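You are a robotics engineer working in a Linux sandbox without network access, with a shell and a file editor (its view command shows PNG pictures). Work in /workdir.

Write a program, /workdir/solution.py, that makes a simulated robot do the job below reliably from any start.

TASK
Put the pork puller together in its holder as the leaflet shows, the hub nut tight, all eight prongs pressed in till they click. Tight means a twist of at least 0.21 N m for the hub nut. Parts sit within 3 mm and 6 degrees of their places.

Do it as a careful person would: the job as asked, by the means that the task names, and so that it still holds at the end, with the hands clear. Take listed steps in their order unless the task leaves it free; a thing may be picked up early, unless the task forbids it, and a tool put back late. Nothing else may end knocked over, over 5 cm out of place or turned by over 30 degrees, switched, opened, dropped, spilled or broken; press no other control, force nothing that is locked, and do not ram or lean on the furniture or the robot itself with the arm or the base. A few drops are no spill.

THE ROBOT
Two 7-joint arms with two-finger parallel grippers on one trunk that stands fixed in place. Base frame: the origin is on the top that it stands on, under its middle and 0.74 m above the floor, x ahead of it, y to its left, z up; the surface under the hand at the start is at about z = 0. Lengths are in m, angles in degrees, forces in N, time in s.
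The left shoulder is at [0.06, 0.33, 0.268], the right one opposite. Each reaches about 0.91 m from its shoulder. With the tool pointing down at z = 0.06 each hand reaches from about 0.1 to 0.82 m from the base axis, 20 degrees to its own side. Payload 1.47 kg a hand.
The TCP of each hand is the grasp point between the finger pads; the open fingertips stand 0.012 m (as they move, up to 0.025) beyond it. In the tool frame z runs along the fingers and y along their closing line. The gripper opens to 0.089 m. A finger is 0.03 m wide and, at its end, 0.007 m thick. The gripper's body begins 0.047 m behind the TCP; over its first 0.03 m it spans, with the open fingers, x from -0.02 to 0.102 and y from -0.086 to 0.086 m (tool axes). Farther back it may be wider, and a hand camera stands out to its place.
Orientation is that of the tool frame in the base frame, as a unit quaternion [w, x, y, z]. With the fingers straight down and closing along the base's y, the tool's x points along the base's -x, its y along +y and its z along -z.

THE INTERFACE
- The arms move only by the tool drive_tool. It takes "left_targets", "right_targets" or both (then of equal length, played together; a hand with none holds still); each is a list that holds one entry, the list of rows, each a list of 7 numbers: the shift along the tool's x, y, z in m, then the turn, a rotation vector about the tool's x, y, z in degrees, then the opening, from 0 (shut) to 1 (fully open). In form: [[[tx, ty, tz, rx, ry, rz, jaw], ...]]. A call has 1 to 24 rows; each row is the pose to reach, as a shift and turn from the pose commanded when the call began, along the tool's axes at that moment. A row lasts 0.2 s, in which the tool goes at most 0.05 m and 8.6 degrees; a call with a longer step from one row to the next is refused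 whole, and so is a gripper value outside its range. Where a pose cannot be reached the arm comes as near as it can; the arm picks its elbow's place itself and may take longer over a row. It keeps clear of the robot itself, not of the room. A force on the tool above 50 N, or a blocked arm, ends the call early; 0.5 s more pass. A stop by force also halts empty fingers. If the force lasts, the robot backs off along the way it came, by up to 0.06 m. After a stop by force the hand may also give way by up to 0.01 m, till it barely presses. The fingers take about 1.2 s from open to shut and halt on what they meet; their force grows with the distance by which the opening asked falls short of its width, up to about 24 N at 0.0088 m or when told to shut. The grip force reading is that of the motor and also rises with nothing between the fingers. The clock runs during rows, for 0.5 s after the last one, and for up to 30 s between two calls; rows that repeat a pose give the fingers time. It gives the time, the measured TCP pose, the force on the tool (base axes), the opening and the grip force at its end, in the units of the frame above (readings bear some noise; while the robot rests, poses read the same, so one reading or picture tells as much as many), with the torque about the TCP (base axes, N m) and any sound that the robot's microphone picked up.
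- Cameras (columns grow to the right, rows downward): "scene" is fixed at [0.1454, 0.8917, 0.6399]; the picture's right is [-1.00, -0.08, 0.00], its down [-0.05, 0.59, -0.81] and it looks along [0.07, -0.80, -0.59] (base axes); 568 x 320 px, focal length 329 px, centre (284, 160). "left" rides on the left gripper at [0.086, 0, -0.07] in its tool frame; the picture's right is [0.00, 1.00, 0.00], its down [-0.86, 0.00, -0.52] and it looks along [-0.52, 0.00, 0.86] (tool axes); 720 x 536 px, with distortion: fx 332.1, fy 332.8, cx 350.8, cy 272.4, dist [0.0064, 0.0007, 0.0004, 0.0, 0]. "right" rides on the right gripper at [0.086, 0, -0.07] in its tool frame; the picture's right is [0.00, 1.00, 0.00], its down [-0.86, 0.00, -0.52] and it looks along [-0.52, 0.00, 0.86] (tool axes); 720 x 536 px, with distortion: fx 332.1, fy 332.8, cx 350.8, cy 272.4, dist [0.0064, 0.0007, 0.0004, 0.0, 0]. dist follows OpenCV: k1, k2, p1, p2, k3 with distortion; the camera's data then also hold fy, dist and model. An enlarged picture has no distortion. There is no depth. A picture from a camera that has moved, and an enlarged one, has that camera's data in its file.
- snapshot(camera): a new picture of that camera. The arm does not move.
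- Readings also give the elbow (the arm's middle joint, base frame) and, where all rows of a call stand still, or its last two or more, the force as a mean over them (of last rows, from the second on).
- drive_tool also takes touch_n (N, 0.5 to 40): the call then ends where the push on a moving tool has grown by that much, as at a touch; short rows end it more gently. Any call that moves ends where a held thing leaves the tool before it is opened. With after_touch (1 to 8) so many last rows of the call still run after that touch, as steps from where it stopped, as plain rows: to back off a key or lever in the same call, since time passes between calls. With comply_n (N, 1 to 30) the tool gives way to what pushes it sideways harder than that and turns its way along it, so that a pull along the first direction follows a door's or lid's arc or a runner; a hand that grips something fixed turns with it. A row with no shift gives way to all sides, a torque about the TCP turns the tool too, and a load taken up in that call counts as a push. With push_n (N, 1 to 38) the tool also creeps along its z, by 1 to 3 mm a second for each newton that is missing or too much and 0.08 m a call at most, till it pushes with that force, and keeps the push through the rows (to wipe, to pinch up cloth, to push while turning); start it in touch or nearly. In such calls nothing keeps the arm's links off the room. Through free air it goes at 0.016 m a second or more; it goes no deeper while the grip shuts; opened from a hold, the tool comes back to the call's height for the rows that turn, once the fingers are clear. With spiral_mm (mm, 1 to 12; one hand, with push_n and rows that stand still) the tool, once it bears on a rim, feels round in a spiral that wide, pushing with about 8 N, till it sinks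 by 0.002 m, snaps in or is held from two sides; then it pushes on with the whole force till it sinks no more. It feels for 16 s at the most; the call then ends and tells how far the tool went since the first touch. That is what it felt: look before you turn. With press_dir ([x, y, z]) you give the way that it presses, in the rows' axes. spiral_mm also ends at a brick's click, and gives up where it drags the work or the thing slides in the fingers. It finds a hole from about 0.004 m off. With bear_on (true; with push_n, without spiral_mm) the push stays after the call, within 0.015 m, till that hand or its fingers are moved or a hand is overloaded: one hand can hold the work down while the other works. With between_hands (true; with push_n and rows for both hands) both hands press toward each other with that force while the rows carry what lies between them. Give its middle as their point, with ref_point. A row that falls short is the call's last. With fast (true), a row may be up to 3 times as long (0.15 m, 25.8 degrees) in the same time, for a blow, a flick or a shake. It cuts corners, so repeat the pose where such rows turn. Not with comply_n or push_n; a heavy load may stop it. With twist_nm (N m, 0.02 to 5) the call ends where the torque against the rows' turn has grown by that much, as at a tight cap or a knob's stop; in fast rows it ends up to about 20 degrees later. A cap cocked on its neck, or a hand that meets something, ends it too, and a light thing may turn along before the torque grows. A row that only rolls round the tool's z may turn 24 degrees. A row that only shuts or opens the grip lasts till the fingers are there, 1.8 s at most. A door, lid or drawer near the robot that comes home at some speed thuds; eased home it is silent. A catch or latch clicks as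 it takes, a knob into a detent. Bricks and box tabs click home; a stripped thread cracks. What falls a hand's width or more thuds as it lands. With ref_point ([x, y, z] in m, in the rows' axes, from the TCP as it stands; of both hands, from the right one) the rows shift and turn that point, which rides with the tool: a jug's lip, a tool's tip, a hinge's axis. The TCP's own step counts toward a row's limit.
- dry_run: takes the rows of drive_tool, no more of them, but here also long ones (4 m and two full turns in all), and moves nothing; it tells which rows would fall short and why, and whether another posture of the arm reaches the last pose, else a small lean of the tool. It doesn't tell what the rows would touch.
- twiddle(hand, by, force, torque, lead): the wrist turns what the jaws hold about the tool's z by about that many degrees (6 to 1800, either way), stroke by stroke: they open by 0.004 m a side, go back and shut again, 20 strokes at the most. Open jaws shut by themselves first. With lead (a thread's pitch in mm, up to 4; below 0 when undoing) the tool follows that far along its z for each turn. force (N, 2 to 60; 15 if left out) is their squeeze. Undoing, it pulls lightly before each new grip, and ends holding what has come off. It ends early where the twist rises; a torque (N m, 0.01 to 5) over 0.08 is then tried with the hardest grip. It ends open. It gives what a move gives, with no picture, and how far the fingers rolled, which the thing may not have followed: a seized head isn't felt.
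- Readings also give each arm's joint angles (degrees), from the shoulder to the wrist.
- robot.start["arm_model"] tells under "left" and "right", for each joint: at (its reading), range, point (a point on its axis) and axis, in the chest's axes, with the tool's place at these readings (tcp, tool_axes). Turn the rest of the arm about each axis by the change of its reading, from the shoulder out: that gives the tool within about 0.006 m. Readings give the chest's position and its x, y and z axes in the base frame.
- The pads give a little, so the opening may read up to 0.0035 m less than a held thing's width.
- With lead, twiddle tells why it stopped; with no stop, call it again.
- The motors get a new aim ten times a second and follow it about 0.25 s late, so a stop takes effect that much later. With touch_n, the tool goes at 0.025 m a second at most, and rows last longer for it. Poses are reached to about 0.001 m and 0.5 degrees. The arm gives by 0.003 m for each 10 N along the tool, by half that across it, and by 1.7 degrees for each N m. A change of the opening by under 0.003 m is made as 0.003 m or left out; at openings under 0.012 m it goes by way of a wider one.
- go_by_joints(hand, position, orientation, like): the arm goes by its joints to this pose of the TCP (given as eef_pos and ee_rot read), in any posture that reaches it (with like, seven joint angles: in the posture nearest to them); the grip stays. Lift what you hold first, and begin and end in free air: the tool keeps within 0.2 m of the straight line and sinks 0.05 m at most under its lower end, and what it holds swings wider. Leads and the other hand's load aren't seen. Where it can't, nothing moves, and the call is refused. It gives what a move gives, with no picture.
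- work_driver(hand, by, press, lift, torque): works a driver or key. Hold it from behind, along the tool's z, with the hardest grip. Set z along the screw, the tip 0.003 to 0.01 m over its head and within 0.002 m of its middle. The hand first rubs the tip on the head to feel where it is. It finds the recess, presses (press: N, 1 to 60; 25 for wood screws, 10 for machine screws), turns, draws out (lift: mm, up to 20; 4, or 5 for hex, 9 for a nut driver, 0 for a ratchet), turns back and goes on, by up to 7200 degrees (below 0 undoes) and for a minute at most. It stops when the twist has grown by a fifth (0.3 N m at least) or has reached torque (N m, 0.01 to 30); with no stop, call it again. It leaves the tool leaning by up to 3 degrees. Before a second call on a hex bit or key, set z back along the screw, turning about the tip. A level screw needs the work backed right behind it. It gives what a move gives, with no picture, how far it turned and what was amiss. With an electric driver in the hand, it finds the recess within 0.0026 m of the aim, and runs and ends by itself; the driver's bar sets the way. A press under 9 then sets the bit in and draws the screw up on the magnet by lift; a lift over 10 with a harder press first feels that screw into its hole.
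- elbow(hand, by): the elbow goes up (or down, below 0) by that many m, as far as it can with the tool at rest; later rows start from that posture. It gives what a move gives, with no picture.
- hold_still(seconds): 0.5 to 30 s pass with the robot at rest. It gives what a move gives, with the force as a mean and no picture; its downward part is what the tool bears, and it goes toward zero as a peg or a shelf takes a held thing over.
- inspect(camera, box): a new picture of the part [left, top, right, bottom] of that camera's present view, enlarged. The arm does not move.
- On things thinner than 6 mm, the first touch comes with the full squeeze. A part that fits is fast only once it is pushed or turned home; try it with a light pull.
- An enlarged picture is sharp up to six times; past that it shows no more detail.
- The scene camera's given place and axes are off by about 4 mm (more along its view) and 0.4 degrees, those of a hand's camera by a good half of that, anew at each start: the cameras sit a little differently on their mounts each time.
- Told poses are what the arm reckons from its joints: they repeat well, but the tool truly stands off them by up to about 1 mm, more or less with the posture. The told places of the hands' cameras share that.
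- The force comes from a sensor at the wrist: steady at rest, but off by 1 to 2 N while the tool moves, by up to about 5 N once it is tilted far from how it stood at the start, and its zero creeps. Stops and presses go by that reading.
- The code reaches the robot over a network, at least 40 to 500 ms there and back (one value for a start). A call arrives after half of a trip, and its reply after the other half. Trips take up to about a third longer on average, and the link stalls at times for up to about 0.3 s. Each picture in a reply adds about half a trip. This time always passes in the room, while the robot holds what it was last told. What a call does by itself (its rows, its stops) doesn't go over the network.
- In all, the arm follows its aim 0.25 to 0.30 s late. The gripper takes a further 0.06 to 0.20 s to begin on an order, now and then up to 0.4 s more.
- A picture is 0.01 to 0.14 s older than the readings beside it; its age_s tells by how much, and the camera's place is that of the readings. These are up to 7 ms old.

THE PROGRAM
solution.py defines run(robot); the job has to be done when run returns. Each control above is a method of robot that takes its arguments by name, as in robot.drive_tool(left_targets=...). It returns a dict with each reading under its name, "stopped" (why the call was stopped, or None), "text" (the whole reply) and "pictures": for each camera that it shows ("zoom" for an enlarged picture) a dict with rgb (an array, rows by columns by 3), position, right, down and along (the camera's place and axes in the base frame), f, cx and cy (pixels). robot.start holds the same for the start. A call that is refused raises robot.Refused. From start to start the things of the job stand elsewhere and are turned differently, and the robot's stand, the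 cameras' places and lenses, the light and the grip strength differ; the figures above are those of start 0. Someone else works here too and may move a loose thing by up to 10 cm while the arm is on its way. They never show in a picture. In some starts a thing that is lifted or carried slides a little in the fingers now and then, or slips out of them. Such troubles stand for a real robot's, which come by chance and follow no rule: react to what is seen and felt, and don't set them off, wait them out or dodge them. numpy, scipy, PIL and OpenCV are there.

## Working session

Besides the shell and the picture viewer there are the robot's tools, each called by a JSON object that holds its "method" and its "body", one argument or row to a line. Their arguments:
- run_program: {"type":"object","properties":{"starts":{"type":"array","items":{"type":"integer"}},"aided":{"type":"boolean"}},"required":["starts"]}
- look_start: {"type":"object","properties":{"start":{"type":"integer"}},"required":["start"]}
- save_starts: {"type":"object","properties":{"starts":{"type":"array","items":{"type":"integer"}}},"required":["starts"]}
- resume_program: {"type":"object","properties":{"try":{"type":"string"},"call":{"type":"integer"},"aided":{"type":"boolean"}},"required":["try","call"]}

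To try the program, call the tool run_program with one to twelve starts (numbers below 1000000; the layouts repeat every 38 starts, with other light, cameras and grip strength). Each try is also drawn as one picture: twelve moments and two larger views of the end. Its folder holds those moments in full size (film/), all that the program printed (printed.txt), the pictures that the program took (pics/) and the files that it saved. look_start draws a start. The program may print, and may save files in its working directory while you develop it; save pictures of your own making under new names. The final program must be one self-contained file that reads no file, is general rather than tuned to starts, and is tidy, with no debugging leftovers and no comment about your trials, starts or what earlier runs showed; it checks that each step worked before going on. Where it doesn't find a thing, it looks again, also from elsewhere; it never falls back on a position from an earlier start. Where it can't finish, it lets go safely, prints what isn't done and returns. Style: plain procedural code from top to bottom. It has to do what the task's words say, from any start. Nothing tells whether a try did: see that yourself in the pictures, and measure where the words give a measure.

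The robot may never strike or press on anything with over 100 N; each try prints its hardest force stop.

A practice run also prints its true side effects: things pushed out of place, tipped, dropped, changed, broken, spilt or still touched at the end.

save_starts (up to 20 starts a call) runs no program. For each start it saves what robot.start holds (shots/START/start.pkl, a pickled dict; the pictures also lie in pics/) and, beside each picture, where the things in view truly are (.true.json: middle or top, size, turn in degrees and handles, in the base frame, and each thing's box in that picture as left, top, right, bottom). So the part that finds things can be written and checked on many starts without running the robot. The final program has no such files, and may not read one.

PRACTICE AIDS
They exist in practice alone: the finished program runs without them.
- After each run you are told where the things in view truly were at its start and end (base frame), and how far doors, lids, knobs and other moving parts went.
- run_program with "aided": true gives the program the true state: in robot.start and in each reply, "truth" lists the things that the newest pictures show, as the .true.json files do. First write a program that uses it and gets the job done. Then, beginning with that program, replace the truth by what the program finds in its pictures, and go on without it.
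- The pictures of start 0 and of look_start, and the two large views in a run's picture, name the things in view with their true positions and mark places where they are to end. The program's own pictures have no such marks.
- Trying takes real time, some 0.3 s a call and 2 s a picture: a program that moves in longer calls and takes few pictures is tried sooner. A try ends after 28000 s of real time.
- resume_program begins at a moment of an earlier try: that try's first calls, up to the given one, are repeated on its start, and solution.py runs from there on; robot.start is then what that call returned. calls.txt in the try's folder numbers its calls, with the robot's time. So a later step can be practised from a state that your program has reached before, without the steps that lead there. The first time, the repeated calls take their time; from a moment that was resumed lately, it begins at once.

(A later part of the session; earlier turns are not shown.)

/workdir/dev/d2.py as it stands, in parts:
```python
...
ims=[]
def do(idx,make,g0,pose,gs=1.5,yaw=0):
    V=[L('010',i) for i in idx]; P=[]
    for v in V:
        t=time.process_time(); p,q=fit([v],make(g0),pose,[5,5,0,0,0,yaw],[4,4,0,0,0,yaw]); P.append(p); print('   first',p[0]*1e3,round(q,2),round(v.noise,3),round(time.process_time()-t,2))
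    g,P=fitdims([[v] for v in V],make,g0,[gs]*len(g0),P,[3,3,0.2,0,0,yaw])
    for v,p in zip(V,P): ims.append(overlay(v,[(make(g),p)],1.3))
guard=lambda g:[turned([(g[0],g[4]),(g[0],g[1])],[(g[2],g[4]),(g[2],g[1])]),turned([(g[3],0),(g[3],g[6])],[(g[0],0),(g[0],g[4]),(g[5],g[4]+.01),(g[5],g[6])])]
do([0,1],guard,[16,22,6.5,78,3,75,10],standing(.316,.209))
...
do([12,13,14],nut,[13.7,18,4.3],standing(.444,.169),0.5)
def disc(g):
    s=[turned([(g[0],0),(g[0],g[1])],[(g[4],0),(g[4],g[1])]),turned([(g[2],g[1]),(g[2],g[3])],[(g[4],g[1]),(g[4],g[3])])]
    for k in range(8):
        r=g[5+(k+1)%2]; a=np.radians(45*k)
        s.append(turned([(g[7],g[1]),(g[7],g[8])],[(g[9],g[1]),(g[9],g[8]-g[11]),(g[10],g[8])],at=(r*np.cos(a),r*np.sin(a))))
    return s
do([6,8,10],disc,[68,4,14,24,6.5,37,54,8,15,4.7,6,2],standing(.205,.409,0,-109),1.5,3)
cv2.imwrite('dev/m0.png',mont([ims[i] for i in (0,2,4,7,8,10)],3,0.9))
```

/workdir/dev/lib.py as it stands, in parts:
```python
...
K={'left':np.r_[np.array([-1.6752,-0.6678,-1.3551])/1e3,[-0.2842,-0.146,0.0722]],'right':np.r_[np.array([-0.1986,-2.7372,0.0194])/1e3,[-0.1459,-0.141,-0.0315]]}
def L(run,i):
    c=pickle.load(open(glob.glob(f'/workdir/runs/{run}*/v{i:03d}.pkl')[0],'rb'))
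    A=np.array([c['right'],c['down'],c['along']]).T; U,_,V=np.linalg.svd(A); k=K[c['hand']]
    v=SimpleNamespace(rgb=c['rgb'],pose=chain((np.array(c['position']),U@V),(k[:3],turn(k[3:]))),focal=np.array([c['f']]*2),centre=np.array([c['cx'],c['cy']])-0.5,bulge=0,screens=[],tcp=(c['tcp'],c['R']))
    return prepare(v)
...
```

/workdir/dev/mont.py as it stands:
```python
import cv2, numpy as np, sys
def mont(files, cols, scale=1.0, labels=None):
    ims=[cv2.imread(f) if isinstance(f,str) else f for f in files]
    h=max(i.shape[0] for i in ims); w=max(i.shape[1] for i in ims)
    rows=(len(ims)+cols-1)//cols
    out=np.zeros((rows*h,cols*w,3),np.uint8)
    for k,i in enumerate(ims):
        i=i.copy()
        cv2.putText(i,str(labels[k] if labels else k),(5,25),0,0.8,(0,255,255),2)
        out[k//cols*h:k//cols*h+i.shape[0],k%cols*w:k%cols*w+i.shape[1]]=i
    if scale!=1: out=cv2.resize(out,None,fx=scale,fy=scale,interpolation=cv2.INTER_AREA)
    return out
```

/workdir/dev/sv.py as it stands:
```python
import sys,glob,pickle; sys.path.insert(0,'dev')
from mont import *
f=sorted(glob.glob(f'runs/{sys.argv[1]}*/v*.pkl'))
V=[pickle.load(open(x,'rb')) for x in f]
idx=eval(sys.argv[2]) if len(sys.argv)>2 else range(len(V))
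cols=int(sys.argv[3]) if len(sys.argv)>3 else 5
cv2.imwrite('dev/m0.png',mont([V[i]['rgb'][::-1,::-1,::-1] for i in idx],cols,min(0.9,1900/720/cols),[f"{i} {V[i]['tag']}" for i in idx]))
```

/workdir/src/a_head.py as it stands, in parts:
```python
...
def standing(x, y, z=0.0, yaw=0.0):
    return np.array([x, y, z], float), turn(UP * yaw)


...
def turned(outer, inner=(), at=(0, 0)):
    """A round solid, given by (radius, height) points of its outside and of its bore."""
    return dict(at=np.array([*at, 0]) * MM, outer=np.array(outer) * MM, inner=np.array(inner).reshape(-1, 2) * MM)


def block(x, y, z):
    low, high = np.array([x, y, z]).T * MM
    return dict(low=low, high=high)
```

View /workdir/dev/m0.png

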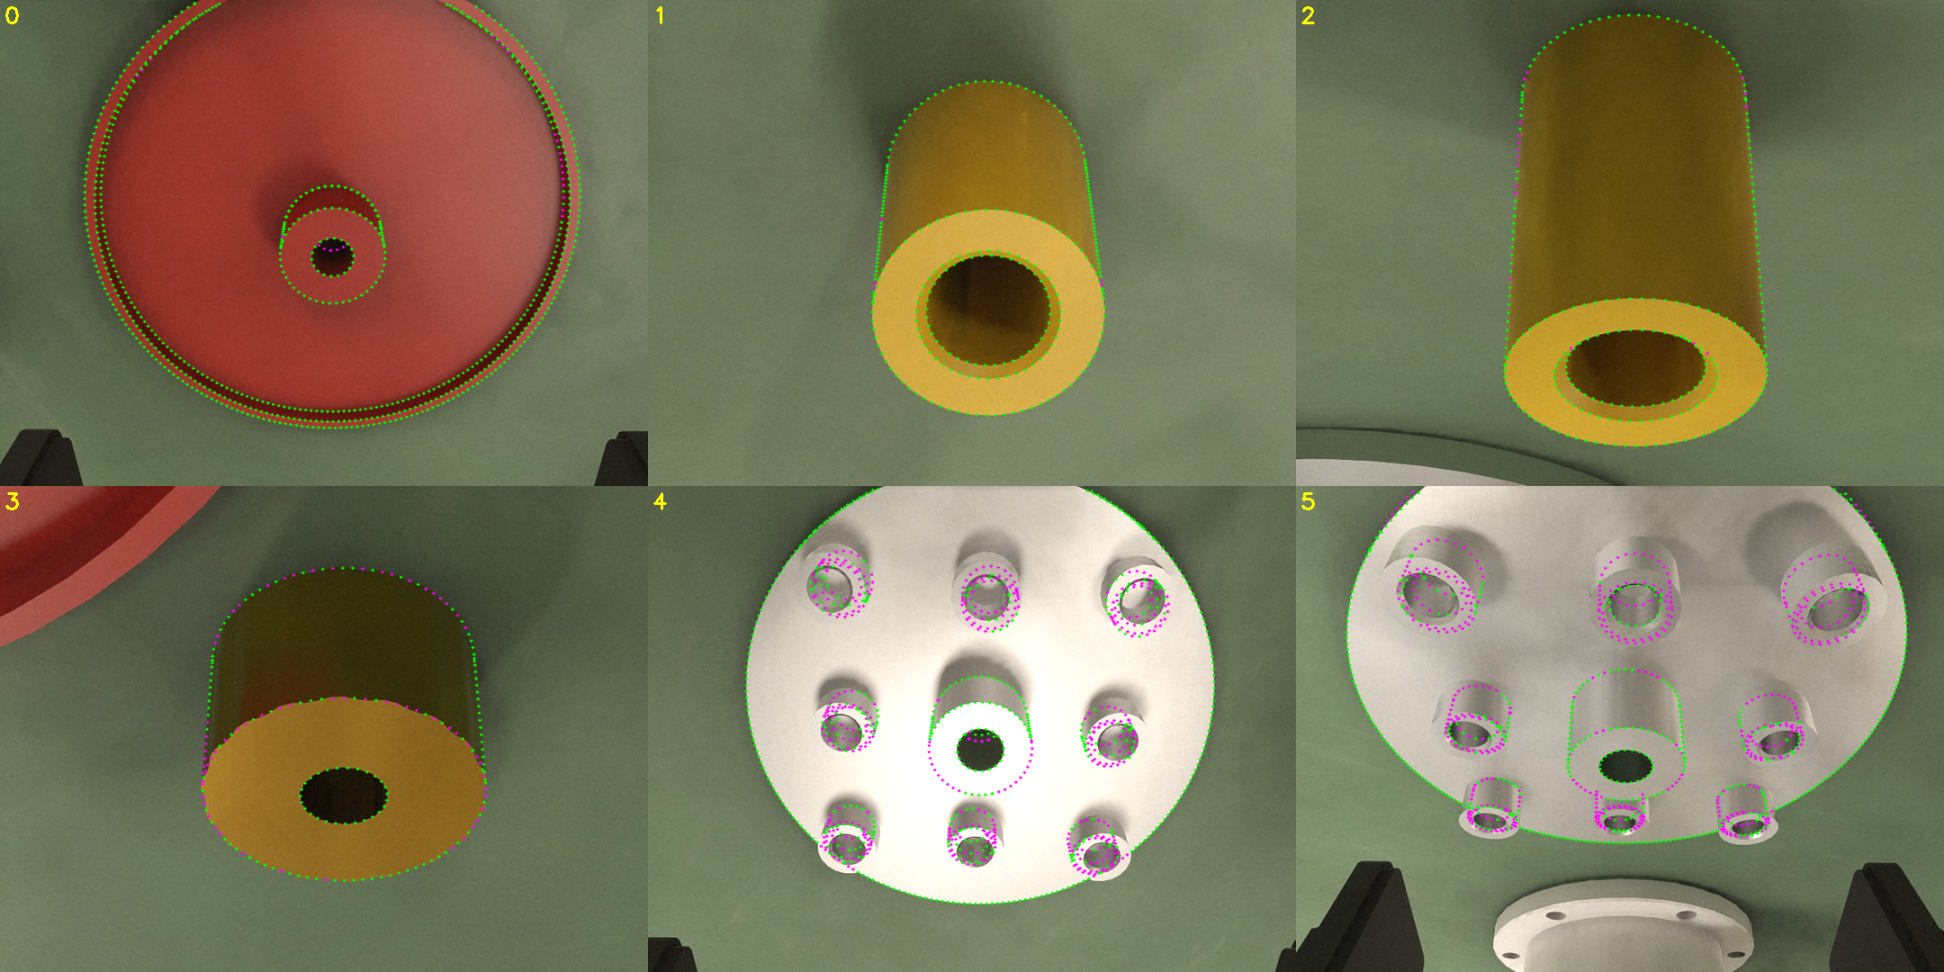

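```bash
cd /workdir; python3 - <<'EOF'
s=open('dev/d2.py').read()
i=s.index('guard=lambda'); j=s.index('def disc')
s=s[:i]+s[j:]
s=s[:s.index('do([6,8,10]')]
s+='''
do([6,7,8,9,10,11],disc,[68,4,14,24,6.4,38,54,9,15,5,6.0,1.2],standing(.205,.4105,0,-109),0.7,2)
def rack(g):
    s=[block((-132.5,132.5),(-55,55),(0,g[0])),turned([(g[1],g[0]),(g[1],g[2])],[(g[3],g[2]-3),(g[3],g[2])],at=(-102.5,0))]
    for k in range(4):
        for y in (-30,30): s.append(turned([(g[4],g[0]),(g[4],g[5])],[(g[6],g[5]-2),(g[6],g[5])],at=(-37.5+48*k,y)))
    return s
do([15,16,17,18,19,20],rack,[14,14,44,9,9,24,6],standing(.278,-.227,0,-105),1.5,2)
cv2.imwrite('dev/m0.png',mont([ims[i] for i in (0,1,4,8,9,11)],3,0.9))
'''
s=s.replace("[3,3,0.2,0,0,yaw])","[3,3,0.2,0,0,yaw],(6,5,4,3,2,2))")
open('dev/d3.py','w').write(s)
EOF
python3 dev/d3.py
```

```text
   first [205.6  410.67   0.  ] 0.34 0.048 0.25
   first [205.49 410.62   0.  ] 0.29 0.041 0.37
   first [204.97 410.45   0.  ] 0.34 0.05 0.25
   first [204.83 410.39   0.  ] 0.28 0.045 0.29
   first [205.44 411.06   0.  ] 0.3 0.055 0.27
   first [205.42 411.03   0.  ] 0.4 0.044 0.27
dims [68.3   4.43 14.07 23.44  6.44 39.19 54.61  9.02 15.43  4.84  5.83  1.03] q 0.5926909
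  pose [205.39 410.99  -0.08] -108.71 0.0
  pose [205.29 410.92  -0.16] -108.74 0.0
  pose [205.16 410.13   0.07] -108.71 0.0
  pose [204.97 410.2    0.11] -108.73 0.0
  pose [204.97 410.74   0.08] -108.68 0.0
  pose [204.95 410.74   0.11] -108.61 0.0
   first [ 278.11 -226.12    0.  ] 0.56 0.028 0.12
   first [ 279.01 -224.      0.  ] 0.35 0.025 0.14
   first [ 278.7  -227.33    0.  ] 0.54 0.035 0.18
   first [ 278.37 -227.25    0.  ] 0.43 0.029 0.13
   first [ 277.28 -226.83    0.  ] 0.54 0.029 0.17
   first [ 277.32 -227.23    0.  ] 0.48 0.025 0.13
dims [12.96 14.71 43.62  9.55  9.41 24.9   6.05] q 0.6083207
  pose [ 278.06 -226.6     0.05] -104.69 0.0
  pose [ 278.92 -223.09   -0.05] -104.72 0.0
  pose [ 278.5  -227.35    0.04] -104.7 0.0
  pose [ 278.59 -227.3    -0.01] -104.69 0.0
  pose [ 277.64 -226.96    0.03] -104.63 0.0
  pose [ 277.49 -226.96   -0.05] -104.71 0.0
```

View /workdir/dev/m0.png

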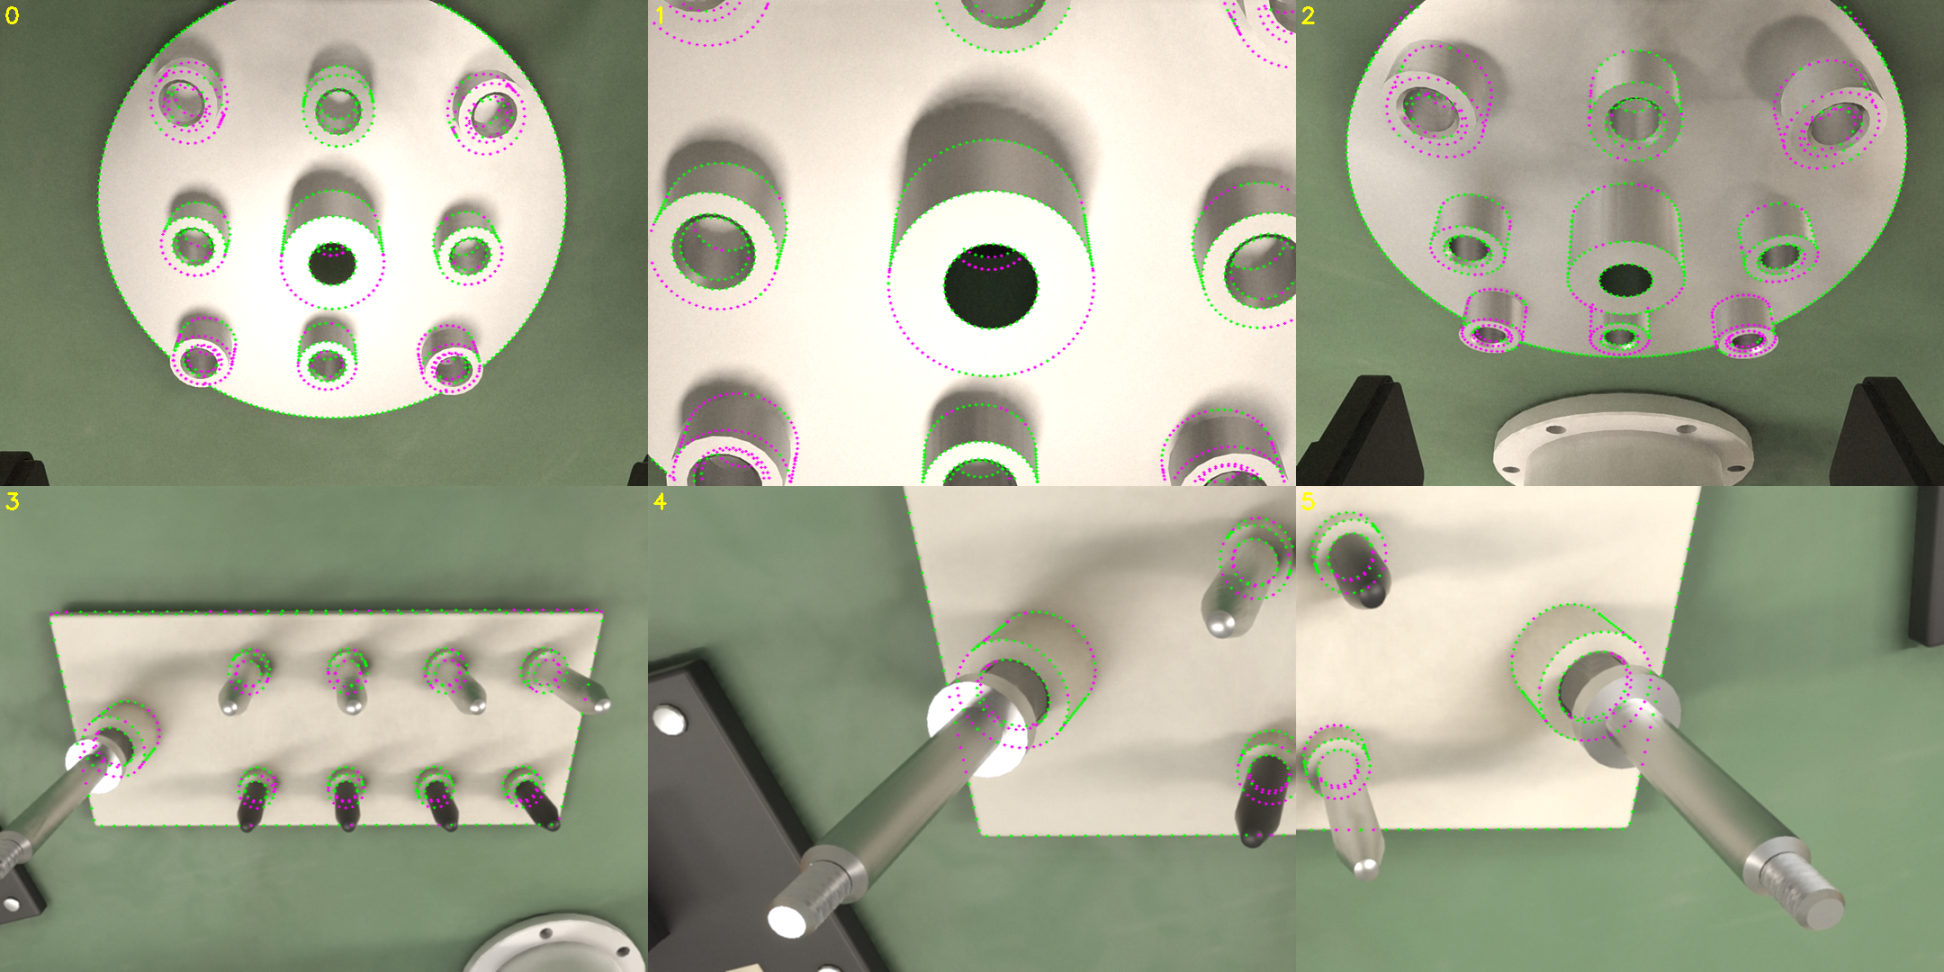

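```bash
cd /workdir; python3 - <<'EOF'
s=open('dev/d3.py').read()
s=s[:s.index('do([6,7')]
s=s.replace("def do(idx,make,g0,pose,gs=1.5,yaw=0):","def do(idx,make,g0,pose,gs=1.5,yaw=0,run='010'):").replace("L('010',i)","L(run,i)").replace("print('   first'","0 and print('   first'")
s+='''
do([6,7,8,9,10,11],disc,[68,4.5,14,23.5,6.4,39.2,56.5,9,15.5,4.8,5.8,1.0],standing(.205,.4105,0,-108.7),0.7,2)
def prong(g,h,at): return turned([(6,24.9),(6,h-g[0]),(g[1],h-g[2]),(g[3],h)],at=at)
def rack(g):
    s=[block((-132.5,132.5),(-55,55),(0,13)),turned([(14.7,13),(14.7,43.6)],[(9.5,40),(9.5,43.6)],at=(-102.5,0))]
    for k in range(4):
        for y in (-30,30): s+=[turned([(9.4,13),(9.4,24.9)],at=(-37.5+48*k,y)),prong(g,82+11*y/30,(-37.5+48*k,y))]
    s+=[turned([(12,50),(12,58),(6,58.01),(6,136),(4,138),(4,155),(3.1,156)]+np.array([0,g[4]]),at=(-102.5,0))]
    return s
do([15,17,18,19,20],rack,[14,2.6,1.5,1.2,14],standing(.278,-.227,0,-104.7),1.5,2)
def holder(g):
    s=[block((-g[0],g[0]),(-g[1],g[1]),(0,g[2])),block((-g[3],g[3]),(-g[3],g[3]),(g[2],g[4])),block((-g[5],g[5]),(-g[5],g[5]),(g[4],g[4]+.01)),block((-g[6]-g[7],-g[6]+g[7]),(-g[8],g[8]),(g[2]+.2,g[2]+.21))]
    return s+[turned([(g[9],g[10]),(g[9],g[10]+.01)],at=(a*g[11],b*g[12])) for a in(-1,1) for b in (-1,1)]
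do(range(0,20),holder,[57,72,12,18,50,8.3,44,8,40,4.5,13.3,47,62],standing(.2705,.0502,0,0),1,2,'007')
cv2.imwrite('dev/m0.png',mont([ims[i] for i in (0,4,8,10,11,22)],3,0.9))
'''
open('dev/d3.py','w').write(s)
EOF
python3 dev/d3.py
```

```text
dims [68.33  4.38 14.08 23.39  6.44 39.21 56.29  9.02 15.37  4.83  5.84  1.02] q 0.7823539
  pose [205.38 411.03  -0.12] -108.71 0.0
  pose [205.27 410.95  -0.19] -108.74 0.0
  pose [205.18 410.11   0.06] -108.72 0.0
  pose [204.98 410.19   0.16] -108.73 0.0
  pose [204.92 410.72   0.08] -108.73 0.0
  pose [204.87 410.7    0.1 ] -108.61 0.0
dims [13.83  2.9   0.68  0.84 14.34] q 0.7821997
  pose [ 278.22 -226.44    0.1 ] -104.7 0.0
  pose [ 278.71 -227.32    0.1 ] -104.71 0.0
  pose [ 278.69 -227.27    0.06] -104.72 0.0
  pose [ 277.59 -226.89    0.05] -104.64 0.0
  pose [ 277.53 -226.9    -0.04] -104.65 0.0
dims [58.4  74.31 12.14 17.94 51.55  8.48 44.1   8.07 40.13  4.64 13.36 47.1  62.09] q 0.84324324
  pose [270.78  50.89   0.06] -0.19 0.0
  pose [270.77  50.83  -0.  ] -0.17 0.0
  pose [270.61  50.41  -0.1 ] -0.14 0.0
  pose [270.61  50.32  -0.1 ] -0.19 0.0
  pose [270.78  50.94  -0.05] -0.22 0.0
  pose [270.82  50.93  -0.05] -0.23 0.0
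  pose [270.58  50.93  -0.01] -0.19 0.0
  pose [270.54  50.94  -0.05] -0.18 0.0
  pose [270.7   50.81   0.01] -0.21 0.0
  pose [270.79  50.84  -0.04] -0.22 0.0
  pose [270.33  49.06  -0.05] -0.08 0.0
  pose [270.36  49.1    0.1 ] -0.08 0.0
  pose [270.83  49.95   0.09] -0.12 0.0
  pose [270.65  49.99  -0.01] -0.1 0.0
  pose [269.92  50.28   0.03] -0.13 0.0
  pose [269.87  50.24   0.07] -0.07 0.0
  pose [269.74  49.7    0.01] -0.06 0.0
  pose [269.67  49.54   0.05] -0.12 0.0
  pose [270.17  49.79   0.08] -0.07 0.0
  pose [270.1   49.8    0.01] -0.13 0.0
```

View /workdir/dev/m0.png

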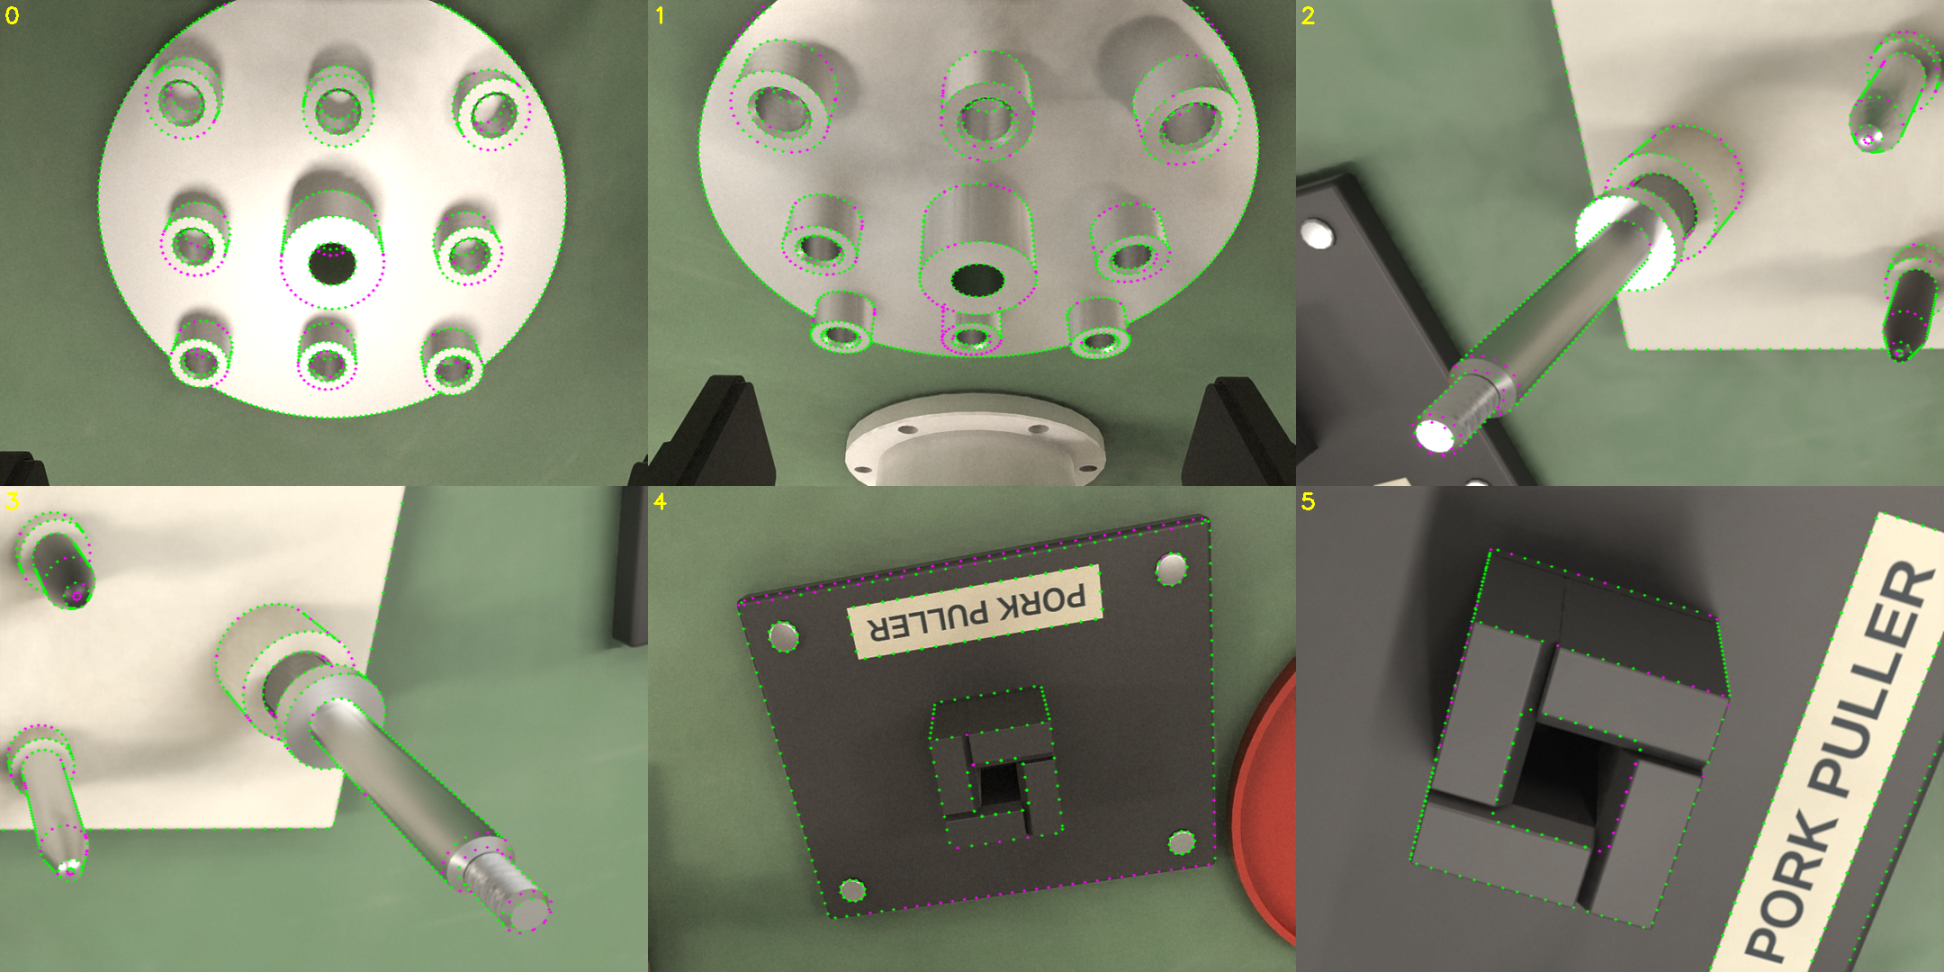

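```bash
cd /workdir
python3 dev/sv.py 010 "range(21,31)" 5; cp dev/m0.png dev/m1.png; ls runs/010*/film; python3 -c "
import sys,glob; sys.path.insert(0,'dev')
from mont import *
f=sorted(glob.glob('runs/010_start0/film/*.png'))
cv2.imwrite('dev/m0.png',mont([f[i] for i in (1,3,5,6,8,9)],3,1.0))"
```

```text
00_0s.png
01_11s.png
02_24s.png
03_41s.png
04_52s.png
05_62s.png
06_74s.png
07_86s.png
08_101s.png
09_123s.png
10_137s.png
11_149s.png
```

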